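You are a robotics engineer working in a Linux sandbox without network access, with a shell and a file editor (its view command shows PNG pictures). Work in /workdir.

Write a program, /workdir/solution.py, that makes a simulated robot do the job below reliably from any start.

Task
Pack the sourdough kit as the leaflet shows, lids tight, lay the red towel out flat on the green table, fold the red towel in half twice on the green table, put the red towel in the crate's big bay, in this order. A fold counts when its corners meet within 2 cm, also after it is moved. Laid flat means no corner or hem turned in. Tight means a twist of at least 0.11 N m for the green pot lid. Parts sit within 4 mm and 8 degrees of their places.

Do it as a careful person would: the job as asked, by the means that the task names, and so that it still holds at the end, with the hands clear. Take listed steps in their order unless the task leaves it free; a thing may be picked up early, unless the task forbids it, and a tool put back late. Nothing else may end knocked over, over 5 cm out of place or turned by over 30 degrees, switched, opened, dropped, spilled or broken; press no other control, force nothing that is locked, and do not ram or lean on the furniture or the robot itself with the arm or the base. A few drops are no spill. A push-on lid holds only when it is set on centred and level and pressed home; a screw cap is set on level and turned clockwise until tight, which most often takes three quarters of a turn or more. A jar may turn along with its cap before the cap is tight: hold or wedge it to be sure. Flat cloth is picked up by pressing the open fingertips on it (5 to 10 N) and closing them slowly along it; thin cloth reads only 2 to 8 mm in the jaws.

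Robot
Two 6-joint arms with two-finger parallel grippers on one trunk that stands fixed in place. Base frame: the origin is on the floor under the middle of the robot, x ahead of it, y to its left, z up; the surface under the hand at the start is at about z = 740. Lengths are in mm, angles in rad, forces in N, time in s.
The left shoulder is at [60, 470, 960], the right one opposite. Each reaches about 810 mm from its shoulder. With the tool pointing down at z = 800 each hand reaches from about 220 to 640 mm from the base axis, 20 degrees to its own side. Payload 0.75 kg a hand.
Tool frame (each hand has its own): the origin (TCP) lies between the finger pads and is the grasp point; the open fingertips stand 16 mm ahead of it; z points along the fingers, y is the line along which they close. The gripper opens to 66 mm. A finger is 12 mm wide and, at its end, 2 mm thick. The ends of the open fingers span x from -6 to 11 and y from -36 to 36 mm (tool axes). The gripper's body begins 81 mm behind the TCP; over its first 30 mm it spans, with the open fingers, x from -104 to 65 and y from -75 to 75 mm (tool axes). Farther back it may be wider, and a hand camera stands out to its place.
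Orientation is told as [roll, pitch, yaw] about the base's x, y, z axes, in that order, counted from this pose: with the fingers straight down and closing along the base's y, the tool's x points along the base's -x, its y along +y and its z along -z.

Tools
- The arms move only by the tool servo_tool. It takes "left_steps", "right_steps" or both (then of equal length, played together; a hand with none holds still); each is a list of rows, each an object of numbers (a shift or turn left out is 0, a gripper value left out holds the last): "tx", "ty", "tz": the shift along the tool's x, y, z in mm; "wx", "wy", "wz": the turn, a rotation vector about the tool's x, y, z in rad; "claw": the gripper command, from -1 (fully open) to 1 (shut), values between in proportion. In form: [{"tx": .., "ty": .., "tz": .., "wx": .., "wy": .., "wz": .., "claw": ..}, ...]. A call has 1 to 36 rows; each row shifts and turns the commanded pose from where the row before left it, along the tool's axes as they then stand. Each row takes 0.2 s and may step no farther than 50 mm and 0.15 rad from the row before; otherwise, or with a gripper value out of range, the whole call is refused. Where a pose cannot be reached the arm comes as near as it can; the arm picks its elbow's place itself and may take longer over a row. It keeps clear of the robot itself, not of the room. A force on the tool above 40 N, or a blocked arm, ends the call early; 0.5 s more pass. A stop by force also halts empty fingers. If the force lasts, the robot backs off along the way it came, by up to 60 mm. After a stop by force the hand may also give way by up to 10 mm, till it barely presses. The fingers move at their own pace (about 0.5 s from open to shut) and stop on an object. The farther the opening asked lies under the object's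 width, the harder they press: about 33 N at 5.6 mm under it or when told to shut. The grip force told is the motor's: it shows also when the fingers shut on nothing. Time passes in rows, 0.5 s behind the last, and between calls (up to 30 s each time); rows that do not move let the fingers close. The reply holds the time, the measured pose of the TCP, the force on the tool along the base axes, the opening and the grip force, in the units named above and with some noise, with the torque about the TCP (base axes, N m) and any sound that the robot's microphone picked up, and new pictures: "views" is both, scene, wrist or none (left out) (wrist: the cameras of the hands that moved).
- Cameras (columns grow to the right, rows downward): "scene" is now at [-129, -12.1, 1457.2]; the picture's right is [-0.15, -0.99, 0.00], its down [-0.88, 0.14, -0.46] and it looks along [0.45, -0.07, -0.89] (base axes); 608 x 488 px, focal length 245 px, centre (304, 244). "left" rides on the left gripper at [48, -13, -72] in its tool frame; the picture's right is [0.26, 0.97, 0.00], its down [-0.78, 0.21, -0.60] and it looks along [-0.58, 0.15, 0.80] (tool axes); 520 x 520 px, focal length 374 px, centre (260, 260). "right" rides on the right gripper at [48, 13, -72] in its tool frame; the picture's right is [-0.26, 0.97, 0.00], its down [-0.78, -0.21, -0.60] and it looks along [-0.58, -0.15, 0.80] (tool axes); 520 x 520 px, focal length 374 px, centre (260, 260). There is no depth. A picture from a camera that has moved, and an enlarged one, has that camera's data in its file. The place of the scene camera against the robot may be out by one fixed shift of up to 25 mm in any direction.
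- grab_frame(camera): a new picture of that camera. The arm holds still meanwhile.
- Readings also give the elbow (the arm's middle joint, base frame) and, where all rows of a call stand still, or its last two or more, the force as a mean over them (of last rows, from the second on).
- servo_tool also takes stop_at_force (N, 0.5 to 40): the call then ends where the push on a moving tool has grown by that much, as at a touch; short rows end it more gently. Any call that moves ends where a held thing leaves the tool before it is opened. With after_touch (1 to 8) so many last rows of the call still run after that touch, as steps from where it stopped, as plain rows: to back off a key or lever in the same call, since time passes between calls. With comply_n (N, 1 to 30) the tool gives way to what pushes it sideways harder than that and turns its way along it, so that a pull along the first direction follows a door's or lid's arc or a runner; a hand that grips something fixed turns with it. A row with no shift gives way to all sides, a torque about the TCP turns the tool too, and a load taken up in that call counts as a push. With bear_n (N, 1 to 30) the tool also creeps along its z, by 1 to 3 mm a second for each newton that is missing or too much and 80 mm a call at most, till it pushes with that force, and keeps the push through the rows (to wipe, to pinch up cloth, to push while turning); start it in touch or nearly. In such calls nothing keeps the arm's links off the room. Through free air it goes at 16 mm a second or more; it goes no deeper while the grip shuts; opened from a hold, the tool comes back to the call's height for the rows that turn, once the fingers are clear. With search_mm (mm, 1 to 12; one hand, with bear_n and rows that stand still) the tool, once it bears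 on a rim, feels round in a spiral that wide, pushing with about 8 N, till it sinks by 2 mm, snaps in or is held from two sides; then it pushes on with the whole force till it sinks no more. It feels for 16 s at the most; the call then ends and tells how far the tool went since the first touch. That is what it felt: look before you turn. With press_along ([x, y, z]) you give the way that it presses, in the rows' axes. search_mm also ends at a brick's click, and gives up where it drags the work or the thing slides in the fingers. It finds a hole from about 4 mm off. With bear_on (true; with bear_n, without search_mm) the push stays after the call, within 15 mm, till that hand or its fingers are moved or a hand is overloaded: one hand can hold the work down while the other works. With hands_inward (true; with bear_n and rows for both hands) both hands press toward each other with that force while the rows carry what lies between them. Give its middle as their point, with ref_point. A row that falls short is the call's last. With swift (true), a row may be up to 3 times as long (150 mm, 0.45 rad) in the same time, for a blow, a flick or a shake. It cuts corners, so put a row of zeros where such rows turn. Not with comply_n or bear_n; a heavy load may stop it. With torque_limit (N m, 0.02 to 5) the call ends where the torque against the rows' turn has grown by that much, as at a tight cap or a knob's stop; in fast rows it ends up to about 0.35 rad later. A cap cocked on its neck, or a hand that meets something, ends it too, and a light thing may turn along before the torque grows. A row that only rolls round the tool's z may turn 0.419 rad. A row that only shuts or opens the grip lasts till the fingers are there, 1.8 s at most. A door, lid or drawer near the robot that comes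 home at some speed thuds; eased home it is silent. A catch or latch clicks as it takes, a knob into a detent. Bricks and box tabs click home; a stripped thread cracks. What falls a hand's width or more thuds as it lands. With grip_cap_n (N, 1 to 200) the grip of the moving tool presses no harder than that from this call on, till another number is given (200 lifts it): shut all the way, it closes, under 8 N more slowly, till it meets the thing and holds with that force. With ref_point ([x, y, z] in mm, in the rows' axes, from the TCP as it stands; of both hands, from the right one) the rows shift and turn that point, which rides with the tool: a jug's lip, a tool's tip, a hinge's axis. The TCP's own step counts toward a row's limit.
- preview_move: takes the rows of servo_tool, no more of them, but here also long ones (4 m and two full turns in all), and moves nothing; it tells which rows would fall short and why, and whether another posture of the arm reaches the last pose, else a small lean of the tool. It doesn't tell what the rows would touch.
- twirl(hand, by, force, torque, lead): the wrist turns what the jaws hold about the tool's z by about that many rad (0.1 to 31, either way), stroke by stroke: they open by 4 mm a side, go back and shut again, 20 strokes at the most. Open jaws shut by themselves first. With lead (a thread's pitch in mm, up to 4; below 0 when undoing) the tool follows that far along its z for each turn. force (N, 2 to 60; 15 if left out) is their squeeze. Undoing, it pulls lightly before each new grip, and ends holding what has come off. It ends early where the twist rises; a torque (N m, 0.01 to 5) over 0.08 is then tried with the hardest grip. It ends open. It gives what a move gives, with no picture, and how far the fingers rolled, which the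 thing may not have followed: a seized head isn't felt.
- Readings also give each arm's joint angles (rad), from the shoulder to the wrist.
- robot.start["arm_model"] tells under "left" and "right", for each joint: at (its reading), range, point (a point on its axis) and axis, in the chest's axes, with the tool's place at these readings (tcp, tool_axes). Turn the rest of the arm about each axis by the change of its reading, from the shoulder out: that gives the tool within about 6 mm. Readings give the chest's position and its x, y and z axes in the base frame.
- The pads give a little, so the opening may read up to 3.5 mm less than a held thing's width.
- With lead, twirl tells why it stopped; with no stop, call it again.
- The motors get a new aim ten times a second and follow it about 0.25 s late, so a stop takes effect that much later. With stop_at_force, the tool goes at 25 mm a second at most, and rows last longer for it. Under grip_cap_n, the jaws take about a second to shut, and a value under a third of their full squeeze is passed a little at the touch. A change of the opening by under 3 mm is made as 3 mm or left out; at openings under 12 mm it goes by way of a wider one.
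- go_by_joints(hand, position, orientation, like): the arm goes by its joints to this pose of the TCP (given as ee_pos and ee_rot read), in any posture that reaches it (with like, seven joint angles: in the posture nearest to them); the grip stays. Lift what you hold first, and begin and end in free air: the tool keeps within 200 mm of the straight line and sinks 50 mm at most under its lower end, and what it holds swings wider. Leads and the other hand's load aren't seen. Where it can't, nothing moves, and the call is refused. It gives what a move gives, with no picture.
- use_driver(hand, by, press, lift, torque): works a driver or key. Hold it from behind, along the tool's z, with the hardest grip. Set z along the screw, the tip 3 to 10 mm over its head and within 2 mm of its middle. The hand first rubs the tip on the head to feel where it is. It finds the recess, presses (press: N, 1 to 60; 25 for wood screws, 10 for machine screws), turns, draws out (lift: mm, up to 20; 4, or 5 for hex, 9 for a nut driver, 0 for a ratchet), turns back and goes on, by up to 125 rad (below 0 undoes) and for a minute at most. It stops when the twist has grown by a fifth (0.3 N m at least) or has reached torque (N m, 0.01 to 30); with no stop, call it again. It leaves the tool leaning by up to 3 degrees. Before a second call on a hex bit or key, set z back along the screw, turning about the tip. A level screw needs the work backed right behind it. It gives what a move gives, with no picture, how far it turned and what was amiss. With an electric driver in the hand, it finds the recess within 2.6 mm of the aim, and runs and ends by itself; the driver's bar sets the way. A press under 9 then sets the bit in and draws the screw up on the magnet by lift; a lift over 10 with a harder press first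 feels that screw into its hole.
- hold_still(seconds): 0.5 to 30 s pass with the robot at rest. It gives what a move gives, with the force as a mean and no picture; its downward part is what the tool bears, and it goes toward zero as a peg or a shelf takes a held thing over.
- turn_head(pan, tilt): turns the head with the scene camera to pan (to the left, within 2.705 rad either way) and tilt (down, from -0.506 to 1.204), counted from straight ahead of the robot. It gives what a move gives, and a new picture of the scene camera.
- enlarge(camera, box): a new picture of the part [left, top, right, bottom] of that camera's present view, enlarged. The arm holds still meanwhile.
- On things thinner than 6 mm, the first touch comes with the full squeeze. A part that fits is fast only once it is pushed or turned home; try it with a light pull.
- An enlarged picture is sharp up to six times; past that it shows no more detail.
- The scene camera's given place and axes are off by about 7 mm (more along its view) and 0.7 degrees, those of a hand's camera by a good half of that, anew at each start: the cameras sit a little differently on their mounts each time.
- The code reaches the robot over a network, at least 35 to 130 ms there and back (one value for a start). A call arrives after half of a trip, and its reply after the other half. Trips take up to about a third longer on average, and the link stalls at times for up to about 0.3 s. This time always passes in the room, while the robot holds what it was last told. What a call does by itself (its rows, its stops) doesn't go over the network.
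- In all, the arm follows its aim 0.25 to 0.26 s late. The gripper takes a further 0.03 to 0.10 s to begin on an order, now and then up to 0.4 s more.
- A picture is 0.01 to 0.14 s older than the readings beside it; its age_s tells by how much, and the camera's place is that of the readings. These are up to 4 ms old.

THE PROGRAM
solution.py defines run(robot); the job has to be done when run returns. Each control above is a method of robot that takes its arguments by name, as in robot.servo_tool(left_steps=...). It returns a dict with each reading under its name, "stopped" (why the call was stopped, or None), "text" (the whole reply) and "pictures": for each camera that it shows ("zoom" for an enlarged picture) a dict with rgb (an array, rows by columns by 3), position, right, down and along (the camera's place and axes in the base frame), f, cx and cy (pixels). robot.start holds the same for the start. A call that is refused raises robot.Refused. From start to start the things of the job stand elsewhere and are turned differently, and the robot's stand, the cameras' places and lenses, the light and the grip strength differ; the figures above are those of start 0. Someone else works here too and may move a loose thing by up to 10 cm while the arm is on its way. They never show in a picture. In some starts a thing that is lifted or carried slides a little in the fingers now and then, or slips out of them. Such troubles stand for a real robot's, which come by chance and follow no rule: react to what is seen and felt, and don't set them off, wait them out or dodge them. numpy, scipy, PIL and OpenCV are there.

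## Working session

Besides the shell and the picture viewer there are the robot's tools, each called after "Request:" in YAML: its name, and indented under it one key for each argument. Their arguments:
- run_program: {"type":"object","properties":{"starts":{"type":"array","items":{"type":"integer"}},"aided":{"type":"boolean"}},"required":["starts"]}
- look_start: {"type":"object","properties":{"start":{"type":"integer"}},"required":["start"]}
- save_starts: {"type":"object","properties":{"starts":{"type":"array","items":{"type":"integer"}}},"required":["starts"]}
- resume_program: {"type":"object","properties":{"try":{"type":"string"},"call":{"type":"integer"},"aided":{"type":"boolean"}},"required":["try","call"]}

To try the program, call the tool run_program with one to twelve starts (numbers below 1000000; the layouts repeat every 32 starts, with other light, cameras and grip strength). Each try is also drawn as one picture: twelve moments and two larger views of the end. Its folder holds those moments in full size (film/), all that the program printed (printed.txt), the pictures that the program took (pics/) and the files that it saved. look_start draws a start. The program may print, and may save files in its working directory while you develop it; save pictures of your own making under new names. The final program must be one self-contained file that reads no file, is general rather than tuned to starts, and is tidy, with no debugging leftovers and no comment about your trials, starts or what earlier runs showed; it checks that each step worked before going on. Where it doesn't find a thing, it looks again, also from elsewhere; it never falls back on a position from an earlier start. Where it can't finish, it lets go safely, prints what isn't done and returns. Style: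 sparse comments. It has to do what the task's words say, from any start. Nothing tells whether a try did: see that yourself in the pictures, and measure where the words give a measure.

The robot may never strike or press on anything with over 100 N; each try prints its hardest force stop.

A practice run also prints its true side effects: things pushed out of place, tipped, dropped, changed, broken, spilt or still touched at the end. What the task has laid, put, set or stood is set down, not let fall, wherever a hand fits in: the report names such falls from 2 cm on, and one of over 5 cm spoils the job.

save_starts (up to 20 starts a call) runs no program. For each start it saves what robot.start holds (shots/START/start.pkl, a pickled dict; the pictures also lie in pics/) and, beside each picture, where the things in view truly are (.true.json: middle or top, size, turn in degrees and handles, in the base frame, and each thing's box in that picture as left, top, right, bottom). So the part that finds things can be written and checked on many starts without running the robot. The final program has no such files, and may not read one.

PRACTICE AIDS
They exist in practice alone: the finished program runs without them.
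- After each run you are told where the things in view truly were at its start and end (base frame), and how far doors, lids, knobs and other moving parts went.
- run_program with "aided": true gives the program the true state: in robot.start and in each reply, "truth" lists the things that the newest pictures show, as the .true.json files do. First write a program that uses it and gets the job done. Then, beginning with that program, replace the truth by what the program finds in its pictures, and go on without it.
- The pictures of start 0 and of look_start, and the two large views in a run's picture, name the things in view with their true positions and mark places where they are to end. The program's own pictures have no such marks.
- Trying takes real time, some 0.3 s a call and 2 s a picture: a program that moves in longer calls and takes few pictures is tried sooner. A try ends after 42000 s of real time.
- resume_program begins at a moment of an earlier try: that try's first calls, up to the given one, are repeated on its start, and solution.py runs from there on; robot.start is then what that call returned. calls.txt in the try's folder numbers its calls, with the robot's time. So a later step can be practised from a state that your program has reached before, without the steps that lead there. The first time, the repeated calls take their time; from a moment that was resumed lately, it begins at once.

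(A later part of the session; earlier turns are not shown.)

```bash
cd /workdir; sed -n 290,529p src/60_kit.py
```

```text
        relief.travel({giver: place @ inverse(giver.hold)})
        self.scene.check_blade(giver)
        T = part.T @ inverse(hold)
        taker.grip(34)
        relief.travel({taker: T @ pose(-70 * Z)})
        giver.check_load()
        taker.go(T @ pose(-25 * Z), speed=70)
        taker.go(T, speed=40, rest=1)
        log('handover', taker.miss(T), giver.strain(giver.tool), taker.strain(T))  #DBG
        part.T = giver.tool @ giver.hold
        self.clasp(taker, part)
        self.release(giver, -70 * giver.tool[:3, 2])
        self.scene.check_blade(taker)
        self.rig.park([giver])

    def pass_scraper(self):
        """Brings the scraper by way of the left hand into the right; tells whether it lay where it was expected."""
        part, left, right = self.scene.scraper, self.rig.left, self.rig.right
        _, hold, arm = min(((*self.transfer(self.relief(part), arm, part, part.T), arm) for arm in self.rig.arms), key=first)
        if not self.take(arm, part, hold):
            return False
        if arm is right:
            self.hand_over(right, left, holding_blade(43))
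        self.hand_over(left, right, self.blade_hold()[1])
        return True

    def slot_in(self, arm):
        """Sets the scraper into the slot at a slant, the corner under the fingers first."""
        part, in_view = arm.load, arm.tool
        for aside in (0, 0, 1, -1, 0, 1.8, -1.8, .5, -.5, 0):
            self.over_seat(arm, HOLE_DEPTH + 30)
            seen = self.scene.check_blade(arm)
            seat = self.seat(part)
            T = (seat if seat[:3, 0] @ part.T[:3, 0] > 0 else seat @ HALF_TURN) @ inverse(arm.hold)
            ahead = unit(T[:3, 2] * (1, 1, 0))
            across = np.cross(ahead, Z)
            point = carry(inverse(T), seat[:3, 3] - 40 * ahead)
            goal = shifted(slanted(T, point), 3 * ahead + aside * across + (HOLE_DEPTH - 5) * Z)
            arm.go(shifted(goal, 20 * Z), speed=50)
            left = arm.lower(goal, point, gate=9)
            log('corner', aside, '%.1f' % left)  #DBG
            if left < 2 and arm.lower(shifted(slanted(T, point), 1.5 * Z), point) < 3:
                arm.go(shifted(T, 2 * Z), speed=20, touching=True)
                return
            seated(self, part)  #DBG
            if not seen:
                Relief(self.scene, part).travel({arm: in_view})
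                self.scene.check_blade(arm)
        raise Trouble('the scraper does not go into its slot')

    def feel_blade(self, arm):
        """Shuts the fingers just over the slot, where they meet the scraper only if it stands askew."""
        part = arm.load
        self.release(arm)
        T = shifted(arm.tool, carry(self.seat(part), (part.height + 7.5) * Z) - arm.tip)
        arm.go(shifted(T, 14 * Z), speed=60)
        arm.lower(T, push=12)
        arm.grip(0, 2)
        askew = arm.width > 1
        log('felt', arm.miss(T), arm.width)  #DBG
        self.release(arm)
        if askew:
            raise Trouble('the scraper stands askew in its slot')

    def reach_gap(self, C):
        """How far the holes of a crate at C lie outside the right arm's easy reach."""
        holes = norm((carry(C, [(x, y, 0) for x, y, _ in Crate.HOLES]) - self.rig.right.shoulder)[:, :2], axis=1)
        return max(holes[0] - 555, holes.max() - 580, 290 - holes.min(), 0)

    def shortfall(self, C):
        """The same, and how nearly the slot points at the shoulder, which would leave the wrist straight."""
        askew = abs(C[:3, 1] @ heading(self.rig.right.radial(carry(C, Crate.SLOT))))
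        return self.reach_gap(C) + 120 * max(0.55 - askew, 0) * (self.scene.scraper not in self.scene.packed)

    def crate_is_handy(self):
        return self.reach_gap(self.scene.crate.T) < 12 and (self.scene.scraper in self.scene.packed or self.blade_hold()[0] < 32)

    def plan_drag(self, shortfall, base):
        """The tool poses of the drag by a wall that best makes up the crate's shortfall and keeps its base on the table."""
        scene, arm = self.scene, self.rig.right
        relief, whole = Relief(scene, scene.crate, *scene.packed), Relief(scene, scene.crate)
        rim = np.vstack([line(a, b, Z, 10)[:, 0] for a, b in zip(CRATE_CORNERS, np.roll(CRATE_CORNERS, 1, 0))])
        walls = [(x, 192.5, 0) for x in (-85, -40, 0, 40, 85)] + [(x, y, 90) for x in (-123.5, 123.5) for y in (-30, 20, 90, 155)]
        room = max(relief.depths(carry(scene.crate.T, rim) + Z)[1], 0)
        options = []
        for (x, y, yaw), half in itertools.product(walls, (0, 180)):
            grasp = pose((x, y, 26), downward((yaw + half) * DEG)) @ pose(-PAD)
            effort = whole.cost(arm, scene.crate.T @ grasp, hand_points(34))
            for way in map(heading, np.arange(0, 360, 20) * DEG) if effort < np.inf else ():
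                C, path = scene.crate.T, [scene.crate.T @ grasp]
                for distance in range(15, 230, 15):
                    C = dragged(C, (x, y, 0), 15 * way)
                    path = path + [C @ grasp]
                    if (not scene.on_table(carry(C, base)).all() or arm.strain(path[-1]) > 0.8
                            or relief.depths(carry(C, rim) + Z)[1] > room):
                        break
                    pushed = way @ unit(carry(C, -30 * Y) - path[-1][:3, 3])
                    options.append((effort / 2 + distance * (1.3 + 0.3 * pushed) + 6 * shortfall(dragged(C, (x, y, 0), -12 * way)), path))
        if not options:
            raise Trouble('the crate cannot be drawn nearer')
        return min(options, key=first)[1]

    def drag_crate(self, shortfall, base=0.9 * CRATE_CORNERS):
        scene, arm, crate = self.scene, self.rig.right, self.scene.crate
        path, before = self.plan_drag(shortfall, base), crate.T
        log('drag', path[0][:3, 3], tw(gap(path[0], path[-1])), shortfall(crate.T), shortfall(path[-1] @ inverse(path[0]) @ crate.T), 'crate to', (path[-1] @ inverse(path[0]) @ crate.T)[:3, 3])  #DBG
        arm.grip(34)
        Relief(scene).travel({arm: shifted(path[0], 40 * Z)})
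        if scene.sight(arm, crate)[crate] < 0.3 or norm(crate.foot - before[:3, 3]) > 10:
            raise Trouble('the crate is no longer where it was')
        path = [crate.T @ inverse(before) @ T for T in path]
        arm.go(shifted(path[0], 12 * Z), speed=70)
        if arm.lower(path[0], stride=5, push=8) > 6:
            raise Trouble('the fingers do not pass the wall of the crate')
        arm.grip(0, 3)
        self.rig.follow({arm: path + [shifted(path[-1], (path[-1] - path[-2])[:3, 3] / 3)]}, touching=True)
        log('drawn', arm.miss(path[-1]), arm.width, self.rig.reply['right_ft_force'])  #DBG
        arm.go(arm.tool, touching=True)
        arm.grip(20)
        self.release(arm)

    def place_crate(self, places, within):
        """Drags the crate till it stands at one of these places, each given by x, y and yaw."""
        def shortfall(C):
            beyond = max(norm((carry(C, Crate.BAY) - self.rig.right.shoulder)[:2]) - 540, 0)
            return beyond + np.hypot(norm(goals[:, :2] - C[:2, 3], axis=1), 230 * wrap(goals[:, 2] - bearing(C[:3, 0]))).min()

        goals = np.array([place for place in places if self.scene.on_table(carry(standing(place, place[2]), CRATE_BASE), 8).all()])
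        for tolerance in range(within, within + 26, 2):
            if shortfall(self.scene.crate.T) < tolerance:
                return
            try:
                self.drag_crate(shortfall, CRATE_BASE)
            except Trouble as trouble:
                log('TROUBLE', trouble)  #DBG
                self.let_go()
            self.scene.survey()
            truth(self.scene.crate)  #DBG
        raise Trouble('the crate does not go where it is needed')

    def push_crate_aside(self):
        """Makes room for the towel, with the bay toward it and within reach."""
        limit = max(self.scene.table.foot[1] - 245, -210)
        self.place_crate([(x, y - carry(standing((0, 0), yaw), CRATE_CORNERS)[:, 1].max(), yaw)
                          for x in range(455, 560, 15) for y in limit - np.arange(0, 70, 15) for yaw in np.arange(-9, 28, 3) * DEG], 18)

    def move_rest(self, places, is_done):
        rest, arm = self.scene.rest, self.rig.left
        for _ in range(6):
            if rest.T is None or is_done(rest.T):
                return
            try:
                relief = self.relief(rest)
                options = [(*self.transfer(relief, arm, rest, rest.T, place), place) for place in places]
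                _, hold, place = min(options, key=lambda option: option[0] - option[2][:3, 3] @ ASIDE)
                if self.take(arm, rest, hold):
                    self.put_down(arm, place)
            except Trouble as trouble:
                log('TROUBLE', trouble)  #DBG
                self.let_go()
            self.scene.survey()
            truth(rest)  #DBG
        raise Trouble('the scraper rest cannot be moved')

    def set_rest_aside(self):
        """Takes the scraper's rest out of the towel's way."""
        near, left, _ = carry(self.scene.table.T, [-350, 600, 0])
        corner = np.array([max(near + 55, 295), min(left - 32, 500), TABLE])
        places = [standing(corner + (x, -22 * abs(np.sin(yaw)), 0), yaw) for x in (0, 70, 140) for yaw in np.arange(8) * np.pi / 4]
        self.move_rest(places, lambda T: T[:3, 3] @ ASIDE > min(corner @ ASIDE - 30, 240))

    def put_rest_back(self):
        home = self.scene.home
        self.move_rest([home], lambda T: norm(gap(home, T)[:3]) < 15 and norm(gap(home, T)[3:]) < 10 * DEG)

    def fetch(self, part):
        """Gets the part into the right hand, by way of the table where one hand cannot do it."""
        for _ in range(8):
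            if part is self.scene.scraper:
                if self.pass_scraper():
                    return
                continue
            arm, hold, spot = self.next_hop(part)
            if self.take(arm, part, hold):
                if spot is None:
                    return
                self.put_down(arm, spot)
        raise Trouble(f'the {part.name} cannot be brought to its seat')

    def advance(self, part):
        arm, lids = self.rig.right, self.scene.lids
        if part is self.scene.scraper:
            self.fetch(part)
            self.slot_in(arm)
            self.feel_blade(arm)
        elif part in lids or norm(part.foot - self.seat(part)[:3, 3]) > 4:
            self.fetch(part)
            self.rig.sounds = ''
            self.insert(arm)
            finish = self.screw_lid if part is lids[0] else self.press_lid if part in lids else self.release
            finish(arm)
        log('DONE', part.name)  #DBG
        seated(self, part)  #DBG
        self.scene.packed.append(part)
        self.scene.follow_crate()

    def let_go(self):
        """Sets down whatever the hands hold, and lifts them clear."""
        for arm in sorted(self.rig.arms, key=lambda arm: bool(arm.load)):
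            if arm.load:
                relief = Relief(self.scene, arm.load)
                spots = list(self.free_spots(relief, arm.load.radius + 14))
                spots += [arm.load.posed(spot[:3, 3] + arm.load.width / 2 * Z, yaw, True) for spot in spots for yaw in range(6)]
                with contextlib.suppress(Trouble, ValueError):
                    self.put_down(arm, min(spots, key=lambda T: self.over_spot(relief, arm, T)[0] + 99 * tilt(T)))
            if arm.load or arm.tool[2, 3] < 860:
                self.release(arm)
            self.rig.park([arm])

    def pack(self):
        scene, drags = self.scene, 0
        for _ in range(len(scene.parts) + 20):
            part = next((part for part in scene.parts if part not in scene.packed), None)
            if part is None:
                return
            try:
                scene.search()
                if part.T is None:
                    raise Trouble(f'the {part.name} is nowhere to be seen')
                if drags < 5 and not self.crate_is_handy():
                    drags += 1
                    self.drag_crate(self.shortfall)
                else:
                    self.advance(part)
            except Trouble as trouble:
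                log('TROUBLE', trouble)  #DBG
                self.let_go()
            scene.survey(part)
            truth(part); truth(scene.crate)  #DBG
        raise Trouble('not packed: ' + ', '.join(part.name for part in scene.parts if part not in scene.packed))
```

```bash
cd /workdir; cat src/40_rig.py src/30_kin.py
```

```text
# ---------------------------------------------------------------- the robot

OPEN = 66.0
TIP = np.array([3.4, 0, 15.7])
PAD = np.array([2.6, 0, 11.7])
FIXED = spread(0, 0, 0, 0, 0, 0)
STIFFNESS = np.array([345, 345, 345, 200, 200, 200]) * 1000.0
ROW_KEYS = ('tx', 'ty', 'tz', 'wx', 'wy', 'wz')


class Arm:
    """One arm. Poses are true ones: the errors of its readings are learnt from its camera."""

    def __init__(self, rig, side):
        self.rig, self.side = rig, side
        self.shoulder = np.array(rig.reply['arm_model'][side]['point'][1]) + np.round(rig.reply['chest position'])
        self.sign = np.sign(self.shoulder[1])
        self.errors = np.zeros(18)  # joint zeros, twist of the base, twist of the tool
        self.doubt = np.diag(np.r_[(DEG * np.array([1, .3, .4, 2.5, 2, 2.5])) ** 2,
                                   np.diag(spread(15, 15, 2, .15, .15, .1)), np.diag(spread(.8, .7, .5, .25, .3, .1))])
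        self.mount = inverse(self.reading) @ camera_pose(rig.reply['pictures'][side])
        self.slack = np.zeros(6)
        self.command = pose(self.compensated(self.angles)[:3, 3], downward(0))
        self.bias = np.zeros(6)
        self.aim = self.load = self.hold = None

    @property
    def reading(self):
        R = Rotation.from_euler('xyz', self.rig.reply[self.side + '_ee_rot']).as_matrix()
        return pose(self.rig.reply[self.side + '_ee_pos'], R @ downward(0))

    @property
    def angles(self):
        return backward(self.shoulder, self.reading)

    @property
    def width(self):
        return self.rig.reply[self.side + '_grip_width']

    @property
    def tool(self):
        return self.true(self.angles, self.errors)

    @property
    def tip(self):
        return carry(self.tool, TIP)

    def frames(self, errors):
        return nudged(pose(self.shoulder), errors[6:12]), nudged(pose(), errors[12:])

    def true(self, q, errors):
        base, tool = self.frames(errors)
        return base @ forward(0 * Z, q + errors[:6])[0] @ tool

    def joints(self, T):
        base, tool = self.frames(self.errors)
        return backward(0 * Z, inverse(base) @ T @ inverse(tool)) - self.errors[:6]

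    def strain(self, T):
        """0 where the arm reaches the pose with ease, 1 at its limits."""
        w = wrist(T) - self.shoulder - self.errors[6:9]
        if norm(w) > REACH:
            return (norm(w) - REACH) / 40 + 1
        q = self.joints(T)
        return max(0, (norm(w) - REACH) / 40 + 1, (220 - norm(w[:2])) / 70, (0.55 - q[4]) / 0.33, (q[4] - 1.9) / 0.25,
                   (abs(q[5]) - 2.5) / 0.45, (abs(q[3]) - 2.4) / 0.5, (q[1] - 1.1) / 0.11)

    def radial(self, point):
        return bearing(point[:2] - self.shoulder[:2])

    def compensated(self, q):
        """The command under which the joints come to rest at q, given their sag and friction."""
        load = weight_moments(q)
        friction = np.array([4.0, 3.6 + 1.15 * abs(load[1]), 7.0, 2.2, 1.8, 5.0])
        return forward(self.shoulder, q + (friction * self.slack - 2.9 * load) / 1000)[0]

    def path(self, goal, speed=210.0, start=None, least=1):
        start = self.tool if start is None else start
        qa, qb = self.joints(start), self.joints(goal)
        a, b = start[:3, 3], goal[:3, 3]
        halfway = self.true((qa + qb) / 2, self.errors)
        turn = norm(gap(start, halfway)[3:]) + norm(gap(halfway, goal)[3:])
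        count = int(np.ceil(max(norm(b - a) / (0.2 * speed), turn / 0.11, np.abs(qb - qa).max() / 0.2, least)))
        strides = np.ones(count) if count < 2 else np.r_[0.5, np.ones(count - 1), 0.6, 0.2]
        return [pose(a + s * (b - a), self.true(qa + s * (qb - qa), self.errors)[:3, :3])
                for s in np.cumsum(strides) / strides.sum()]

    def row(self, command, swift=False):
        step = gap(pose(), inverse(self.command) @ command)
        step /= max(1, max(norm(step[:3]) / 49.5, norm(step[3:]) / 0.149) / (3 if swift else 1))
        self.command = self.command @ nudged(pose(), step)
        return dict(zip(ROW_KEYS, map(float, step)))

    def rows(self, path, swift=False):
        rows, last = [], self.angles
        for T in path:
            q = self.joints(T)
            self.slack = np.clip(self.slack + (q - last) / 0.004, -1, 1)
            rows.append(self.row(nudged(self.compensated(q), self.bias), swift))
            last = q
        return rows

    def resync(self):
        self.slack, self.bias = np.zeros(6), np.zeros(6)
        self.command = self.compensated(self.angles)

    def go(self, *goals, **options):
        return self.rig.go(*[{self: goal} for goal in goals], **options)

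    def miss(self, goal, point=TIP):
        return carry(self.tool, point) - carry(goal, point)

    def nudge(self, by, point=TIP):
        """A small shift of a point of the tool. The wrist, whose joints stick least, makes most of it."""
        centre = wrist(self.command)
        lever = carry(self.command, point) - centre
        turn = 0.7 * np.cross(lever, by * (1, 1, 0)) / (lever @ lever)
        command = pose(centre + by - np.cross(turn, lever), spin(turn) @ self.command[:3, :3]) @ pose(LINKS[4])
        self.act([self.row(command)])

    def lower(self, goal, point=TIP, stride=3.0, push=6.0, gate=np.inf):
        """Sinks to the goal in short steered steps, or till the command is ahead by push; returns the height left.

        Above the height gate only friction holds it up, and just there it sinks slowly unless it is well centred."""
        lag, behind, miss = 0.0, 0.0, self.miss(goal, point)
        while miss[2] > 0.7 and lag <= push and behind < 24:
            slow = gate < miss[2] < gate + 6 and norm(miss[:2]) > 1.0
            down = 1.2 if slow else min(stride, miss[2] + 0.5)
            self.nudge(np.r_[-0.6 * np.clip(miss[:2], -4, 4), -down], point)
            height, miss = miss[2], self.miss(goal, point)
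            short = down - (height - miss[2])
            lag, behind = max(0.85 * lag + short, 0) * (miss[2] < gate), behind + short
            log('     lower', miss, '%.1f %.1f' % (lag, behind))  #DBG
        return miss[2]

    def pressing(self, force, start):
        """The command, past the pose start, under which the joints push straight down."""
        q = self.joints(start)
        return self.true(q - force * forward(0 * Z, q)[1][2] / STIFFNESS, self.errors)

    def press(self, force, start):
        return self.rig.follow({self: self.path(self.pressing(force, start), 80, self.aim)}, touching=True)

    def roll(self, angle, step=0.14, **options):
        """Turns the last joint alone."""
        count = int(np.ceil(abs(angle) / step))
        self.command = self.command @ pose(R=spin(angle * Z))
        return self.act([{'wz': float(angle / count)}] * count, **options)

    def grip(self, opening, steps=1, **options):
        claws = 1 - 2 * np.linspace(self.width, opening, steps + 1)[1:] / OPEN
        return self.act([{'claw': float(np.clip(claw, -1, 1))} for claw in claws], **options)

    def check_load(self):
        if self.load and self.width < max(self.load.girth(self.hold) - 12, 0.8):
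            part, self.load = self.load, None
            part.T = None
            raise Trouble(f'the {part.name} slipped out of the fingers')

    def act(self, rows, **options):
        reply = self.rig.call('servo_tool', **{self.side + '_steps': rows}, **options)
        if 'bear_n' in options or reply['stopped']:
            self.resync()
        return reply

    def picture(self):
        """What the hand's camera sees, placed in the tool frame."""
        shot = self.rig.call('grab_frame', camera=self.side)['pictures'][self.side]
        return View(shot['rgb'], self.mount, shot['f'], (shot['cx'], shot['cy']))

    def find_mount(self, views):
        """Places the camera by the outline of the open fingers, against the brightest of all the backgrounds."""
        view = View(np.max([view.rgb for view in views], 0), self.mount, views[0].f, views[0].centre + 0.5)
        fingers = Fingers(self.width)
        slide(view, fingers, [pose()], np.array(list(itertools.product(range(-12, 13), repeat=3))))
        view.T, fingers.T = inverse(fingers.T) @ view.T, pose()
        align(view, {fingers: FIXED}, (), spread(5, 4, 5, .3, .3, .3), (4, 3, 2, 2), self.mount, any_edge=True)
        log('  mount', self.side, '%.2f' % align(view, {fingers: FIXED}, reaches=(2,), any_edge=True)[0][fingers], tw(gap(self.mount, view.T)))  #DBG
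        self.mount = view.T

    def correct_roll(self, angle):
        """The fingers are rolled by that much more about the tool's x than was thought; the camera is not."""
        self.errors[15] += angle
        self.mount = pose(R=spin(-angle * X)) @ self.mount

    def camera_model(self):
        """The camera's pose, and how it changes with the errors."""
        q = self.angles
        T = self.true(q, self.errors) @ self.mount
        return T, np.array([gap(T, self.true(q, self.errors + 1e-5 * e) @ self.mount) for e in np.eye(18)]).T * 1e5


class Rig:
    """The robot: both arms and the scene camera."""

    def __init__(self, robot):
        self.robot, self.reply = robot, robot.start
        self.left, self.right = Arm(self, 'left'), Arm(self, 'right')
        self.arms = self.left, self.right
        self.head, self.sounds = None, ''

    def call(self, name, **arguments):
        try:
            reply = getattr(self.robot, name)(**arguments)
        except self.robot.Refused as refusal:
            for arm in self.arms:
                arm.resync()
            raise Trouble(f'a call was refused: {refusal}') from None
        record(name, arguments, reply)  #DBG
        self.sounds += str(reply.get('heard', ''))
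        if 'left_ee_pos' in reply:
            self.reply = reply
        return reply

    def play(self, rows, **options):
        """Plays the arms' rows together; tells whether they ran to their end."""
        reply = self.call('servo_tool', **{arm.side + '_steps': rows[arm] for arm in rows}, **options)
        if reply['stopped'] or any('out of reach' in key for key in reply):
            for arm in rows:
                arm.resync()
            return False
        return True

    def rows(self, paths, rest=0, swift=False):
        count = max(map(len, paths.values())) + rest
        for arm, path in paths.items():
            arm.aim = path[-1]
        return {arm: arm.rows(path + path[-1:] * (count - len(path)), swift) for arm, path in paths.items()}

    def follow(self, paths, rest=0, touching=False, **options):
        rows = self.rows(paths, rest, 'swift' in options)
        count = max(map(len, rows.values()))
        if not all(self.play({arm: rows[arm][at:at + 36] for arm in paths}, **options) for at in range(0, count, 36)):
            return False
        if not touching:
            for arm in paths:
                arm.bias = gap(arm.compensated(arm.angles), arm.command)
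        return True

    def go(self, *legs, speed=210.0, **options):
        """Moves the arms in step through the legs, each of which gives a pose for every arm that moves."""
        paths = {arm: [arm.tool] for arm in legs[0]}
        for leg in legs:
            count = max(len(arm.path(goal, speed, paths[arm][-1])) for arm, goal in leg.items())
            for arm, goal in leg.items():
                paths[arm] += arm.path(goal, speed, paths[arm][-1], max(count - 2, 1))
        return self.follow({arm: path[1:] for arm, path in paths.items()}, **options)

    def park(self, arms=None):
        paths = {}
        for arm in arms or self.arms:
            goal = pose([290, arm.sign * 620, 1000], downward(0))
            if norm(gap(arm.tool, goal)[:3]) > 40:
                raised = shifted(arm.tool, max(900 - arm.tool[2, 3], 0) * Z)
                paths[arm] = arm.path(raised) + arm.path(goal, start=raised)
        if paths:
            self.follow(paths)

    def face(self, pan, tilt):
        self.call('turn_head', pan=pan, tilt=tilt)
        self.call('hold_still', seconds=0.5)
        shot = self.call('grab_frame', camera='scene')['pictures']['scene']
        self.head = View(shot['rgb'], camera_pose(shot), shot['f'], (shot['cx'], shot['cy']))

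    def overview(self, points, f):
        """An enlarged scene picture of focal length f, tiled so as to cover the points."""
        size = self.head.size
        pixels = np.clip(self.head.project(points), 0, size)
        tile = size * self.head.f / f
        counts = np.minimum(np.ceil(np.ptp(pixels, axis=0) / tile - 0.02), size // tile).astype(int)
        corner = np.clip((pixels.min(0) + pixels.max(0) - counts * tile) / 2, 0, size - counts * tile)
        shots = [[self.call('enlarge', camera='scene', box=np.r_[corner + tile * (i, j), corner + tile * (i + 1, j + 1)]
                            .tolist())['pictures']['zoom'] for i in range(counts[0])] for j in range(counts[1])]
        shot = shots[0][0]
        return View(np.vstack([np.hstack([shot['rgb'] for shot in row]) for row in shots]),
                    self.head.T, shot['f'], (shot['cx'], shot['cy']))
# ---------------------------------------------------------------- arm geometry

UPPER = np.array([59.4, 0, 300.0])
LINKS = (0 * Z, UPPER, 300 * Z, 0 * Z, 199.7 * Z, 0 * Z)
AXES = (Z, Y, Y, Z, Y, Z)
REACH = 602.0


def forward(shoulder, q):
    """The tool pose and its Jacobian."""
    p, R, joints = shoulder, np.eye(3), []
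    for axis, link, angle in zip(AXES, LINKS, q):
        joints.append((p, R @ axis))
        R = R @ spin(axis * angle)
        p = p + R @ link
    return pose(p, R), np.array([np.r_[np.cross(axis, p - at), axis] for at, axis in joints]).T


def wrist(T):
    return carry(T, -LINKS[4])


def backward(shoulder, T):
    w = wrist(T) - shoulder
    a, b = norm(UPPER), norm(LINKS[2])
    d = min(norm(w), a + b - 0.01)
    rise = np.arccos((a * a + d * d - b * b) / (2 * a * d))
    bend = np.arccos((d * d - a * a - b * b) / (2 * a * b))
    crook = np.arctan2(UPPER[0], UPPER[2])
    q = [bearing(w), np.arctan2(norm(w[:2]), w[2]) - rise - crook, bend + crook]
    R = (spin(q[0] * Z) @ spin((q[1] + q[2]) * Y)).T @ T[:3, :3]
    return np.array(q + [bearing(R[:, 2]), np.arccos(np.clip(R[2, 2], -1, 1)), np.arctan2(R[2, 1], -R[2, 0])])


def weight_moments(q):
    """Roughly what each joint bears of the arm's weight, in N m."""
    T, J = forward(0 * Z, q)
    hand = J[2] + np.cross(J[3:].T, -110 * T[:3, 2])[:, 2]
    upper, fore = (spin(q[1] * Y) @ UPPER)[0], 300 * np.sin(q[1] + q[2])
    return (-7 * hand + [0, 12 * upper + 4 * fore, 4 * fore, 0, 0, 0]) / 1000
```

```bash
cd /workdir; ls runs/051_start2 | head -30; grep -v "near " runs/051_start2/out.txt | tail -20 | cut -c1-220; cat dev/x17.py | head -60; cat off.sh
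```

```text
calls.txt
ck_0023_fold2.pkl
film
film.png
log.pkl
out.txt
pics
printed.txt
s0003_look.jpg
s0023_look.jpg
solution.py
v0003.pkl
v0023.pkl
8 569s   moved True [('left', array([1.6, 0.3, 0.4]), 49.6, 16, [1.9, -0.8, 2.1]), ('right', array([-0.7, -0.5,  1.6]), 50.2, 33, [-5.4, -13.0, 2.1])]
9 577s pinch left [511.9 159.4 742. ] lean 17 [-1.3 -0.4  0.7] 7.8 50.0 20
9 577s pinch right [387.9 101.  742. ] lean 33 [-0.   1.   0.3] 5.5 50.0 20
10 579s   raised [('left', 5.8), ('right', 2.9)]
11 582s   moved True [('left', array([-2.7, -3.4,  2.6]), 5.5, 14, [11.6, -9.6, 3.7]), ('right', array([ 3. , -2.6,  3.3]), 2.9, 39, [5.4, 10.7, 0.1])]
11 582s OFF lifted hang [-7 -2  0 -6] y [  0 -10 -28 -41]
12 590s   moved True [('left', array([-2.9, -1.6,  2.2]), 5.5, 25, [-4.3, 3.4, -4.5]), ('right', array([-1.4,  1.1, -1.7]), 2.9, 25, [-6.1, -2.4, -1.8])]
13 592s   moved True [('left', array([-2.4, -2. ,  4. ]), 5.5, 25, [0.2, -2.5, 2.1]), ('right', array([-1.1,  1.4, -0.8]), 2.9, 25, [0.8, 2.6, 2.9])]
13 592s OFF hung [-23 -13  -7   0] [  0 -14 -30 -37] gap 44
14 594s   flung 593.5 [(array([0.6, 0.3, 6.3]), 5.5), (array([-4.3,  3.2,  1.2]), 2.9)]
15 595s   moved True [('left', array([1.9, 0.6, 6.8]), 5.8, 25, [2.4, -1.3, 3.3]), ('right', array([5.9, 3.6, 7.4]), 3.2, 25, [5.4, 5.4, 6.5])]
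15 595s OFF laid [-16  -3   0  -4] [  0  -9 -13 -13] gap 21
23 606s   look area 0.255 flaw 14.4 [172.4 196.2 190.8 200.4] [[271, -42], [465, -67], [484, 122], [284, 129]] [([484, 105], 113), ([288, 130], 92), ([285, -40], 123), ([467, -66], 86)]
23 606s   CLOTH  [[490, 108, 747], [485, 106, 749], [477, 124, 742], [488, 114, 742]] 0.27 759.0 {}
23 606s OFF released [-14  -2   0  -5] [  0  -9 -15 -17] gap 21
23 606s CHECKPOINT fold2
26 617s pinch right [308.6  41.2 742. ] lean 8 [-9.8  6.  -1.4] 5.5 50 9
27 619s   ! servo_tool {'stopped': 'stopped in row 4 (right hand): the held thing left the tool; the commanded pose is now the measured one'}
27 619s   raised [('right', 0.0)]
28 622s   moved True [('right', array([-1.9,  3.2, -5. ]), 0.0, 38, [0.1, 1.0, -2.2])]
def peek(rig, tag, cams=('left',)):
    if DBG['offline']: return
    for c in cams:
        cv2.imwrite(f"s{DBG['n']:04d}_{tag}_{c}.jpg", np.asarray(rig.call('grab_frame', camera=c)['pictures'][c]['rgb'])[..., ::-1])
    offsets(tag)
def offsets(tag):
    if DBG['offline']: return
    T = DBG['truth']['red towel']; C = np.array(T['own_corners'])
    if 'order' not in DBG: return
    C = C[DBG['order']]; u = spin(-42 * DEG * Z) @ unit((C.mean(0) - T['centre']) * (1, 1, 0))
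    if C[:, 2].mean() > 775: log('OFF', tag, 'hang', np.int32(C[:, 2].min() - C[:, 2]), 'y', np.int32(C[:, 1] - C[:, 1].max()))
    else: log('OFF', tag, *[np.int32(np.round(C @ w - (C @ w).max())) for w in (u, np.cross(Z, u))], 'gap %.0f' % norm(C[:, None] - C, axis=2).max())
def begin(robot):
    rig, s, more = restore(robot); f = Folder(rig, s)
    s.pots, s.lids, s.packed, s.parts = [], [], [], []; s.rest.T = None; s.survey = lambda *a: None
    return rig, s, f
def order():
    C = np.array(DBG['truth']['red towel']['own_corners']); near = sorted(np.argsort(C[:, 0])[:2], key=lambda k: C[k, 0])
    DBG['order'] = DBG.get('fixed') or near + [{0: 3, 3: 0, 1: 2, 2: 1}[k] for k in near[::-1]]
_jaws = Hands.jaws
def stepwise(self, arms, widths, shifts=None):
    if shifts or widths[-1] > 0: return _jaws(self, arms, widths, shifts)
    for width in widths:
        if not _jaws(self, arms, [width]): return False
        log('   step', [(arm.width, self.rig.reply.get(arm.side + '_grip_force'), self.rig.reply[arm.side + '_ft_force'][2]) for arm in arms])
    return True
def snap(rig, tag, cams=()): peek(rig, tag, cams)
def seen(f):
    o = f.look(8); offsets('released'); log('SEEN', np.int32(sorted(cv2.minAreaRect(np.float32(o.points[:, :2]))[1])), '%.0f %.3f' % (o.flaw(), o.area))
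def swing(d, end, rows, tag, tail=((-30, 7),)):
    rows = np.array(rows) * (1, d.drop); d.flung = True
    if d.middle[2] < TABLE + 60: d.sweep(end, 0, (30, 100))
    d.sweep(end, 0, rows[0] + (0, 10), rows[0], rest=3)
    middles = [end + (b, 0, a) for b, a in rows[1:]]; legs = [d.poses(m, 0) for m in middles]
    d.hands.rig.follow({arm: [leg[arm] for leg in legs] for arm in d.arms}, touching=True, swift=True); d.middle = middles[-1]; offsets(tag + ' flung')
    d.sweep(end, 0, *tail, speed=80); offsets(tag + ' laid')
grep -h "OFF\|step \[\|raised\|SEEN\|Trouble:\|stopped in\|Error\|VARIANT\|pinch" runs/$1_start*/out.txt | sed 's/ [0-9]*s / /' | cut -c1-${2:-110}
```

```bash
cd /workdir; grep -v -E "near |lower " runs/048_start125/out.txt | head -70 | cut -c1-230; cat src/55_plan.py
```

```text
10 6s   find green pot [0.69, 0.43]
10 6s   find yellow pot [0.7, 0.47]
10 6s   find purple pot [0.69, 0.52]
10 6s   find blue pot [0.62, 0.3]
10 6s   find green lid [0.82]
10 6s   find yellow lid [0.81]
10 6s   find purple lid [0.8]
10 6s   find blue lid [0.78]
10 6s   find brush [0.86, 0.58]
10 6s   find scraper [0.64, 0.09]
10 6s gauge [-4.9 13.   0. ]
22 25s   mount left 0.91 [-1.2 -2.2  0.6  0.   0.  -0. ]
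22 25s   mount right 0.94 [ 2.2  1.5 -2.8 -0.2  0.4  0.2]
22 25s   sight left [-3.8 12.3 -1.3  3.  -1.6  0.4] chi 2.4 held 0.00 {'scraper rest': 0.9, 'scraper': 0.9, 'brush': 0.8, 'green pot': 0.5, 'purple pot': 0.6, 'blue pot': 0.5, 'green lid': 0.8, 'yellow lid': 0.8, 'purple lid': 0.6
22 25s   sight right [-5.9 11.8  0.8  1.4  0.2  0.5] chi 0.9 held 0.00 {'crate': 1.0, 'yellow pot': 0.5, 'table': 0.7}
22 25s   sight left [ 1.9 -2.2  0.2  0.2 -0.  -0. ] chi 2.0 held 0.00 {'crate': 0.8, 'scraper rest': 0.8, 'scraper': 0.7, 'brush': 0.9, 'green pot': 0.7, 'yellow pot': 0.5, 'purple pot': 0.5, 'blue pot': 0.4, 'green lid': 0.7, 'ye
22 25s   sight right [ 3.  -0.  -0.5  0.1  0.2 -0. ] chi 3.0 held 0.00 {'crate': 1.0, 'table': 0.8}
22 25s   sight left [-0.7  0.5 -0.5 -0.1  0.1  0.1] chi 3.7 held 0.00 {'brush': 0.9, 'green pot': 0.5, 'purple pot': 0.6, 'blue pot': 0.6, 'green lid': 0.7, 'yellow lid': 0.8, 'purple lid': 0.8, 'table': 0.2}
22 25s   sight right [ 0.6  0.  -0.4  0.2  0.2  0.1] chi 1.6 held 0.00 {'crate': 1.0, 'table': 0.7}
22 25s   sight left [-0.3 -0.2 -0.3  0.   0.1  0. ] chi 0.6 held 0.00 {'scraper rest': 0.7, 'scraper': 0.3, 'brush': 0.9, 'green pot': 0.5, 'blue pot': 0.7, 'green lid': 0.8, 'yellow lid': 0.8, 'purple lid': 0.8, 'table': 0.4}
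22 25s   sight right [ 0.8 -0.4 -0.8  0.   0.2  0.1] chi 3.6 held 0.00 {'crate': 1.0, 'scraper rest': 0.6, 'brush': 0.5, 'green pot': 0.6, 'yellow pot': 0.5, 'purple pot': 0.5, 'blue pot': 0.5, 'green lid': 0.6, 'yellow lid': 0.8,
29 33s   find green pot [0.8, 0.69, 0.51]
29 33s   find yellow pot [0.8, 0.7, 0.49]
29 33s   find purple pot [0.77, 0.67, 0.5]
29 33s   find blue pot [0.7, 0.6, 0.27]
29 33s   find green lid [0.89, 0.79]
29 33s   find yellow lid [0.91, 0.81]
29 33s   find purple lid [0.9, 0.8]
29 33s   find blue lid [0.89, 0.79]
29 33s   find brush [0.96, 0.86, 0.56]
29 33s   find scraper [0.86, 0.75, 0.13]
29 33s gauge [ 1.   2.4 -0.4]
29 33s drag [ 370.1 -332.3  777.7] [-101.8   87.3    0.    -0.    -0.   -20.1] 57.768297324053854 0 crate to [ 395.3 -258.4  740. ]
32 46s   sight right [-0.7  0.1  0.  -0.   0.1  0.1] chi 1.9 held 0.00 {'crate': 0.9, 'table': 0.4}
37 54s drawn [-0.3 -1.9 -0.6] 5.9 [6.2, 0.6, -5.4]
48 64s   find green pot [0.82, 0.72, 0.48]
48 64s   find yellow pot [0.8, 0.7, 0.47]
48 64s   find purple pot [0.8, 0.7, 0.53]
48 64s   find blue pot [0.72, 0.62, 0.28]
48 64s   find green lid [0.9, 0.8]
48 64s   find yellow lid [0.9, 0.8]
48 64s   find purple lid [0.91, 0.81]
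48 64s   find blue lid [0.89, 0.79]
48 64s   find brush [0.95, 0.85, 0.56]
48 64s   find scraper [0.85, 0.73, 0.12]
48 64s   TRUE scraper [349.0, 444.0, 776.0] tilt 0 yaw -103.0 est-true [0.6 1.1 0.4] tilt 0.0 yaw -102.9 {}
48 64s   TRUE crate [392.0, -267.0, 758.0] tilt 0 yaw -173.0 est-true [ 0.9 -1.1  0.4] tilt 0.0 yaw -172.9 {}
51 75s   find scraper [0.8, 0.65, -0.14]
51 75s   sight left [ 0.   0.6  0.1 -0.  -0.1  0. ] chi 0.8 held 0.00 {'scraper rest': 0.9, 'scraper': 0.8, 'green pot': 0.8}
51 75s   TRUE scraper [349.0, 444.0, 776.0] tilt 0 yaw -103.0 est-true [-0.1 -1.4  0.4] tilt 0.0 yaw -102.9 {}
55 78s taking scraper [-1.  -0.8 -1. ]
57 81s took scraper 3.0
60 86s   blade 0.79 [-1.1 -0.  -1.9  0.   0.   0. ]
60 86s   TRUE scraper [387.0, 1.0, 854.0] tilt 0 yaw -90.0 est-true [ 0.4 -0.2  1. ] tilt 0.3 yaw -90.0 {}
64 97s handover [-2.7  1.1 -0.6] 0 0
66 100s took scraper 3.0
69 103s   blade 0.78 [-2.8 -0.1  0.3 -0.  -0.3 -0. ]
69 103s   TRUE scraper [385.0, 2.0, 854.0] tilt 1 yaw -90.0 est-true [ 1.6 -0.8  0.2] tilt 0.7 yaw -89.8 {}
73 120s   sight right [-0.3 -0.3 -0.5  0.1 -0.2 -0.1] chi 1.8 held 0.00 {'crate': 0.9}
73 120s   TRUE scraper [380.0, -175.0, 822.0] tilt 0 yaw -173.0 est-true [ 1.5 -1.1  0.6] tilt 0.4 yaw -173.2 {}
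74 120s   blade 0.33 [-0.7 -0.   1.7 -0.  -0.3 -0. ]
74 120s   TRUE scraper [380.0, -175.0, 822.0] tilt 0 yaw -173.0 est-true [ 1.5 -1.1  0.6] tilt 0.4 yaw -173.2 {}
87 131s corner 0 3.1
87 131s   SEAT scraper [-2.7  1.7 23. ] tilt 9 yaw -173.0 z [762.0, 834.0] crate [392.0, -267.0] -173.0 F [-3.9, -3.3, 12.0]
90 143s   blade 0.79 [ 0.2  0.  -0.9 -0.  -0.6 -0. ]
90 143s   TRUE scraper [386.0, -1.0, 860.0] tilt 1 yaw -90.0 est-true [ 0.8 -0.5  0.2] tilt 1.4 yaw -89.6 {}
93 156s   sight right [-0.  -0.1  0.   0.1 -0.   0. ] chi 0.3 held 0.00 {'crate': 0.9}
93 156s   TRUE scraper [377.0, -174.0, 821.0] tilt 0 yaw -173.0 est-true [ 1.2 -1.1  0.7] tilt 0.3 yaw -172.7 {}
94 156s   blade 0.19 [-9.   0.  -0.4  0.   7.5 -0. ]
94 156s   TRUE scraper [377.0, -174.0, 821.0] tilt 0 yaw -173.0 est-true [ 1.2 -1.1  0.7] tilt 0.3 yaw -172.7 {}
# ---------------------------------------------------------------- keeping clear

PLATE = 200, 833  # front edge and top of the plate that bears the arms
BODY = np.array([[x, y, -81.0] for x in np.linspace(-104, 65, 13) for y in np.linspace(-75, 75, 11)
                 if abs(x) < 50 or abs(y) < 40]
                + [[65, y, z] for z in np.linspace(-72, -150, 6) for y in np.linspace(-45, 45, 7)])


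def hand_points(opening):
    fingers = [[x, side * (opening / 2 + y), TIP[2] - d] for d in range(0, 97, 8) for side in (-1, 1)
               for x in np.linspace(-3 - .353 * d, 10 + .196 * d, 3 + d // 30) for y in (.095 * d, 2 + .445 * d)]
    return np.vstack([fingers, BODY])


def reaching(arm, point, R, least=0, toward=None, ease=0.6):
    """The pose with the fingertips at the point and the axes R leant outward by as nearly least degrees as will do."""
    axis, options = np.cross(heading(arm.radial(point) if toward is None else toward), Z), []
    for lean in sorted(range(0, 85, 2), key=lambda lean: abs(lean - least)):
        T = pose(point, spin(lean * DEG * axis) @ R) @ pose(-TIP)
        options.append((arm.strain(T), T))
        if options[-1][0] < ease:
            break
    return min(options, key=first)[1]


def slanted(T, point):
    """The pose leant a little more about that point of the tool."""
    return pose(carry(T, point), spin(9 * DEG * unit(np.cross(T[:3, 2], Z))) @ T[:3, :3]) @ pose(-point)


class Relief:
    """How high things stand on the table, widened by margins of -1 to 4 cells; the first leaves out the soft towel."""

    def __init__(self, scene, *without):
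        hard = TABLE + scene.leaflet
        hard[GRID[..., 0] < PLATE[0]] = PLATE[1]
        for thing in scene.known:
            if thing not in without:
                for corners in thing.corners():
                    corners = carry(thing.T, corners)
                    hard = np.maximum(hard, footprint(corners) * np.float32(corners[:, 2].max()))
        self.rig, self.heights = scene.rig, hard if 'towel' in without else np.maximum(hard, TABLE + scene.towel)
        self.maps = np.array([cv2.erode(hard, disk(1))] + [cv2.dilate(self.heights, disk(margin)) for margin in range(5)])

    def depths(self, points):
        """How deep the points reach into the relief, for each margin."""
        i, j = cells(points).T
        return (self.maps[:, i, j] - points[:, 2]).max(1)

    def cost(self, arm, T, points, rise=80):
        """How awkward and how tight the pose is; about 40 at the limit of what can be done."""
        strain = max(arm.strain(T), arm.strain(shifted(T, rise * Z)))
        if strain > 1:
            return np.inf
        depths, q = self.depths(carry(T, points)), arm.joints(T)
        return (np.inf if depths[0] > 0 else
                np.clip(depths[1:], 0, 8) @ (6, 2, 1, .5, .3) + 40 * strain ** 3 + 2 * abs(q[3]) + 1.5 * q[5] ** 2)

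    def best_pose(self, arm, part, place, hold, play):
        """The cost and the tool pose of the best way to have the part, held so, at that place, with play for the fingers."""
        points, best = hand_points(min(part.girth(hold) + play, OPEN)), (np.inf, None)
        for turn in range(part.turns):
            T = place @ pose(R=spin(2 * np.pi * turn / part.turns * Z)) @ inverse(hold)
            if abs(T[2, 1]) < 0.15:
                cramped = 0 if part.is_round else 100 * max(arm.strain(slanted(T, TIP)) - 0.85, 0)
                best = min(best, (self.cost(arm, T, points) + cramped, T), key=first)
        return best

    def route(self, arm, goal):
        """Up, across over everything and down to the goal."""
        points, path = hand_points(arm.width), [arm.tool]
        if arm.load:
            points = np.vstack([points] + [carry(arm.hold, corners) for corners in arm.load.corners()])
        top = max(T[2, 3] + self.depths(carry(T, points))[-1] for T in path + arm.path(goal, 60)) + 15
        if not arm.load and norm(arm.miss(goal)[:2]) > 40:
            top = max(top, TABLE + 95)
        for T in [shifted(T, (top - T[2, 3]) * Z) for T in (arm.tool, goal) if T[2, 3] < top] + [goal]:
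            path += arm.path(T, start=path[-1])
        return path[1:]

    def travel(self, goals, rest=2):
        for _ in range(3):
            self.rig.follow({arm: self.route(arm, goal) for arm, goal in goals.items()}, rest)
            for arm in goals:
                arm.check_load()
            if all(norm(arm.miss(goal)) < 12 for arm, goal in goals.items()):
                return
        raise Trouble('an arm is held up')
```

```bash
cd /workdir; grep -v -E "near |lower |find |sight|TRUE" runs/048_start125/out.txt | sed -n 9,60p | cut -c1-260; grep -m3 "out of reach" runs/048_start125/out.txt | cut -c1-500
```

```text
60 86s   blade 0.79 [-1.1 -0.  -1.9  0.   0.   0. ]
64 97s handover [-2.7  1.1 -0.6] 0 0
66 100s took scraper 3.0
69 103s   blade 0.78 [-2.8 -0.1  0.3 -0.  -0.3 -0. ]
74 120s   blade 0.33 [-0.7 -0.   1.7 -0.  -0.3 -0. ]
87 131s corner 0 3.1
87 131s   SEAT scraper [-2.7  1.7 23. ] tilt 9 yaw -173.0 z [762.0, 834.0] crate [392.0, -267.0] -173.0 F [-3.9, -3.3, 12.0]
90 143s   blade 0.79 [ 0.2  0.  -0.9 -0.  -0.6 -0. ]
94 156s   blade 0.19 [-9.   0.  -0.4  0.   7.5 -0. ]
103 164s corner 0 0.1
106 166s   ! servo_tool {'right hand out of reach, approached as far as the arm can': "row 1 (row 1: the arm would meet the robot's body; short by 3.0 mm and 0.0 rad)"}
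106 166s   SEAT scraper [-4.6 -0.3 18. ] tilt 9 yaw -173.0 z [757.0, 829.0] crate [392.0, -267.0] -173.0 F [0.1, 0.1, 2.6]
110 180s   blade 0.79 [ 0.   0.   0.2 -0.  -0.1 -0. ]
114 192s   blade 0.26 [-0.7 -0.   2.1 -0.   0.9  0. ]
122 199s corner 1 -1.4
124 201s   ! servo_tool {'right hand out of reach, approached as far as the arm can': "row 1 (row 1: the arm would meet the robot's body; short by 4.0 mm and 0.0 rad)"}
125 202s   ! servo_tool {'right hand out of reach, approached as far as the arm can': "row 1 (row 1: the arm would meet the robot's body; short by 3.0 mm and 0.0 rad)"}
125 202s   SEAT scraper [-3.6 -1.3 17. ] tilt 9 yaw -173.0 z [756.0, 828.0] crate [392.0, -267.0] -173.0 F [1.2, 1.2, 2.4]
128 214s   blade 0.80 [ 0.1  0.   0.  -0.1  0.  -0.1]
132 226s   blade 0.31 [-1.4 -0.   2.3  0.  -0.5 -0. ]
142 236s corner -1 4.0
142 236s   SEAT scraper [-2.6  1.7 22. ] tilt 7 yaw -172.0 z [762.0, 832.0] crate [392.0, -267.0] -173.0 F [-2.1, -2.8, 13.0]
145 248s   blade 0.80 [-2.2 -0.  -0.8 -0.  -2.5 -0. ]
149 261s   blade 0.32 [-0.9 -0.   4.1  0.  -0.1 -0. ]
156 267s corner 0 0.4
159 270s   ! servo_tool {'right hand out of reach, approached as far as the arm can': "row 1 (row 1: the arm would meet the robot's body; short by 4.0 mm and 0.0 rad)"}
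159 270s   SEAT scraper [-1.6 -0.3 16. ] tilt 8 yaw -173.0 z [755.0, 826.0] crate [392.0, -267.0] -173.0 F [0.6, 0.7, 3.5]
162 282s   blade 0.80 [ 0.2  0.   2.  -0.  -0.3 -0. ]
166 294s   blade 0.32 [-1.1 -0.   2.2  0.   0.5 -0. ]
171 299s   ! servo_tool {'right hand out of reach, approached as far as the arm can': "row 1 (row 1: the arm would meet the robot's body; short by 3.0 mm and 0.0 rad)"}
172 300s   ! servo_tool {'right hand out of reach, approached as far as the arm can': "row 1 (row 1: the arm would meet the robot's body; short by 4.0 mm and 0.0 rad)"}
173 301s   ! servo_tool {'right hand out of reach, approached as far as the arm can': "row 1 (row 1: the arm would meet the robot's body; short by 3.0 mm and 0.0 rad)"}
176 303s corner 1.8 18.6
176 303s   SEAT scraper [-1.6 -3.3 37. ] tilt 9 yaw -173.0 z [776.0, 847.0] crate [392.0, -267.0] -173.0 F [1.2, 1.3, 3.3]
180 316s   blade 0.79 [-0.1  0.1 -0.2 -0.   0.1 -0. ]
184 329s   blade 0.24 [-3.8 -0.  10.9 -0.1 -4.2  0. ]
187 332s   ! servo_tool {'right hand out of reach, approached as far as the arm can': "row 1 (row 1: the arm would meet the robot's body; short by 3.0 mm and 0.0 rad)"}
188 333s   ! servo_tool {'right hand out of reach, approached as far as the arm can': "row 1 (row 1: the arm would meet the robot's body; short by 3.0 mm and 0.0 rad)"}
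189 334s   ! servo_tool {'right hand out of reach, approached as far as the arm can': "row 1 (row 1: the arm would meet the robot's body; short by 4.0 mm and 0.0 rad)"}
190 335s   ! servo_tool {'right hand out of reach, approached as far as the arm can': "row 1 (row 1: the arm would meet the robot's body; short by 4.0 mm and 0.0 rad)"}
191 335s   ! servo_tool {'right hand out of reach, approached as far as the arm can': "row 1 (row 1: the arm would meet the robot's body; short by 4.0 mm and 0.0 rad)"}
192 336s   ! servo_tool {'right hand out of reach, approached as far as the arm can': "row 1 (row 1: the arm would meet the robot's body; short by 3.0 mm and 0.0 rad)"}
193 337s   ! servo_tool {'right hand out of reach, approached as far as the arm can': "row 1 (row 1: the arm would meet the robot's body; short by 4.0 mm and 0.0 rad)"}
195 338s   ! servo_tool {'right hand out of reach, approached as far as the arm can': "row 1 (row 1: the arm would meet the robot's body; short by 4.0 mm and 0.0 rad)"}
195 338s corner -1.8 17.7
195 338s   SEAT scraper [ 6.3 -0.3 29. ] tilt 6 yaw -173.0 z [770.0, 837.0] crate [392.0, -267.0] -173.0 F [-0.1, -1.7, 3.3]
199 352s   blade 0.83 [-1.6  0.1  9.7 -0.  -3.4 -0. ]
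203 364s   blade 0.24 [-8.2  0.  -4.1  0.   1.4 -0. ]
204 366s   ! servo_tool {'right hand out of reach, approached as far as the arm can': "row 2 (row 2: the arm would meet the robot's body; short by 4.0 mm and 0.035 rad)"}
205 366s   ! servo_tool {'right hand out of reach, approached as far as the arm can': "row 1 (row 1: the arm would meet the robot's body; short by 4.0 mm and 0.0 rad)"}
206 367s   ! servo_tool {'right hand out of reach, approached as far as the arm can': "row 1 (row 1: the arm would meet the robot's body; short by 3.0 mm and 0.0 rad)"}
208 369s   ! servo_tool {'right hand out of reach, approached as far as the arm can': "row 1 (row 1: the arm would meet the robot's body; short by 4.0 mm and 0.0 rad)"}
106 166s   ! servo_tool {'right hand out of reach, approached as far as the arm can': "row 1 (row 1: the arm would meet the robot's body; short by 3.0 mm and 0.0 rad)"}
124 201s   ! servo_tool {'right hand out of reach, approached as far as the arm can': "row 1 (row 1: the arm would meet the robot's body; short by 4.0 mm and 0.0 rad)"}
125 202s   ! servo_tool {'right hand out of reach, approached as far as the arm can': "row 1 (row 1: the arm would meet the robot's body; short by 3.0 mm and 0.0 rad)"}
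```

```bash
cd /workdir; for r in runs/048_start* runs/04[0-7]_start*; do if grep -q "corner 0" $r/out.txt 2>/dev/null; then echo $r $(grep -c " corner " $r/out.txt) $(grep -m1 "SEAT scraper" $r/out.txt | sed 's/.*crate/crate/' | cut -c1-36) $(grep -c "robot's body" $r/out.txt); fi; done | column -c 200; cat dev/kmock.py | head -60
```

```text
# kinematic kit mock: catches Python errors and strain
__name__='x'; exec(open('/workdir/dev/t13.py').read()); exec(open('/workdir/dev/ident.py').read()); exec(open('/workdir/dev/x2.py').read())
class K:
    class Refused(Exception): pass
    def __init__(s,rig,scene): s.rig,s.scene=rig,scene; s.cmd={a.side:a.command.copy() for a in rig.arms}; s.w={'left':66.,'right':66.}; s.t=0; s.n=0; s.q={}
    def servo_tool(s,left_steps=(),right_steps=(),**k):
        assert 0<max(len(left_steps),len(right_steps))<=36
        r={'stopped':None,'heard':'snap'}; hard={}
        for a,rows in zip(s.rig.arms,(left_steps,right_steps)):
            h=a.side
            for row in list(rows)+[{}]:
                s.cmd[h]=s.cmd[h]@nudged(pose(),np.array([row.get(x,0) for x in ROW_KEYS],float))
                q=backward(a.shoulder,s.cmd[h]); w=weight_moments(q); q=q+2.9*w/1000; fr=np.array([4,3.6+1.15*abs(w[1]),7,2.2,1.8,5])/1000; s.q[h]=np.clip(s.q.get(h,q),q-fr,q+fr); T=forward(a.shoulder,s.q[h])[0]; hard[h]=max(hard.get(h,0),a.strain(T))
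                if 'claw' in row:
                    g=[p.girth(inverse(T)@p.T) for p in s.scene.known[1:] if norm(p.middle-carry(T,TIP))<50 and carry(T,TIP)[2]<p.top+1 and s.w[h]>p.girth(inverse(T)@p.T)-1]
                    s.w[h]=max([(1-row['claw'])*33]+g[-1:])
            s.n+=len(rows)>0 and list(rows[0])==['wz']
            r.update({h+'_ee_pos':T[:3,3],h+'_ee_rot':Rotation.from_matrix(T[:3,:3]@downward(0).T).as_euler('xyz'),h+'_grip_width':s.w[h],h+'_ft_force':[0,0,0],h+'_ft_torque':[0,0,.4*(s.n>22)]})
        s.t+=.6+.2*max(len(left_steps),len(right_steps)); r['time_s']=s.t
        if max(hard.values())>.95: print('   STRAIN %.2f'%max(hard.values()),[f.name for f in _tb.extract_stack()[2:-2]][1:5])
        return r
_record=lambda *a:None
def log(*a):
    if not a[0].startswith((' ','taking','took','corner','inserted','put','hop','DONE','dra')): print(*a)
for i in map(int,sys.argv[1:]):
    rig,s,p=world(i); rig.robot=K(rig,s); DBG['drops']=dict(DROPS.get(i,{})); print('=====',i)
    def survey(*a):
        rig.park()
        for part in s.parts:
            if part.T is None:
                at=next(p.free_spots(Relief(s),60))[:3,3] if DROPS[i][part.name][0]!='bay' else carry(s.crate.T,[0,20,5]); fallen=part.height>20; part.T=part.posed(at+(part.width if fallen else part.height)/2*Z,i,fallen)
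    def sight(arm,*a):
        if arm.load: arm.load.T=arm.tool@arm.hold
        return collections.defaultdict(lambda:1)
    s.survey,s.sight,s.check_blade=survey,sight,sight
    def drag(sf,base=.9*CRATE_CORNERS,old=p.drag_crate):
        path=p.plan_drag(sf,base); old(sf,base); s.crate.T=path[-1]@inverse(path[0])@s.crate.T; s.follow_crate()
    p.drag_crate=drag
    attempt(p.pack); attempt(p.set_rest_aside); attempt(p.push_crate_aside); attempt(p.put_rest_back); print('time',rig.robot.t)bash: column: command not found
```

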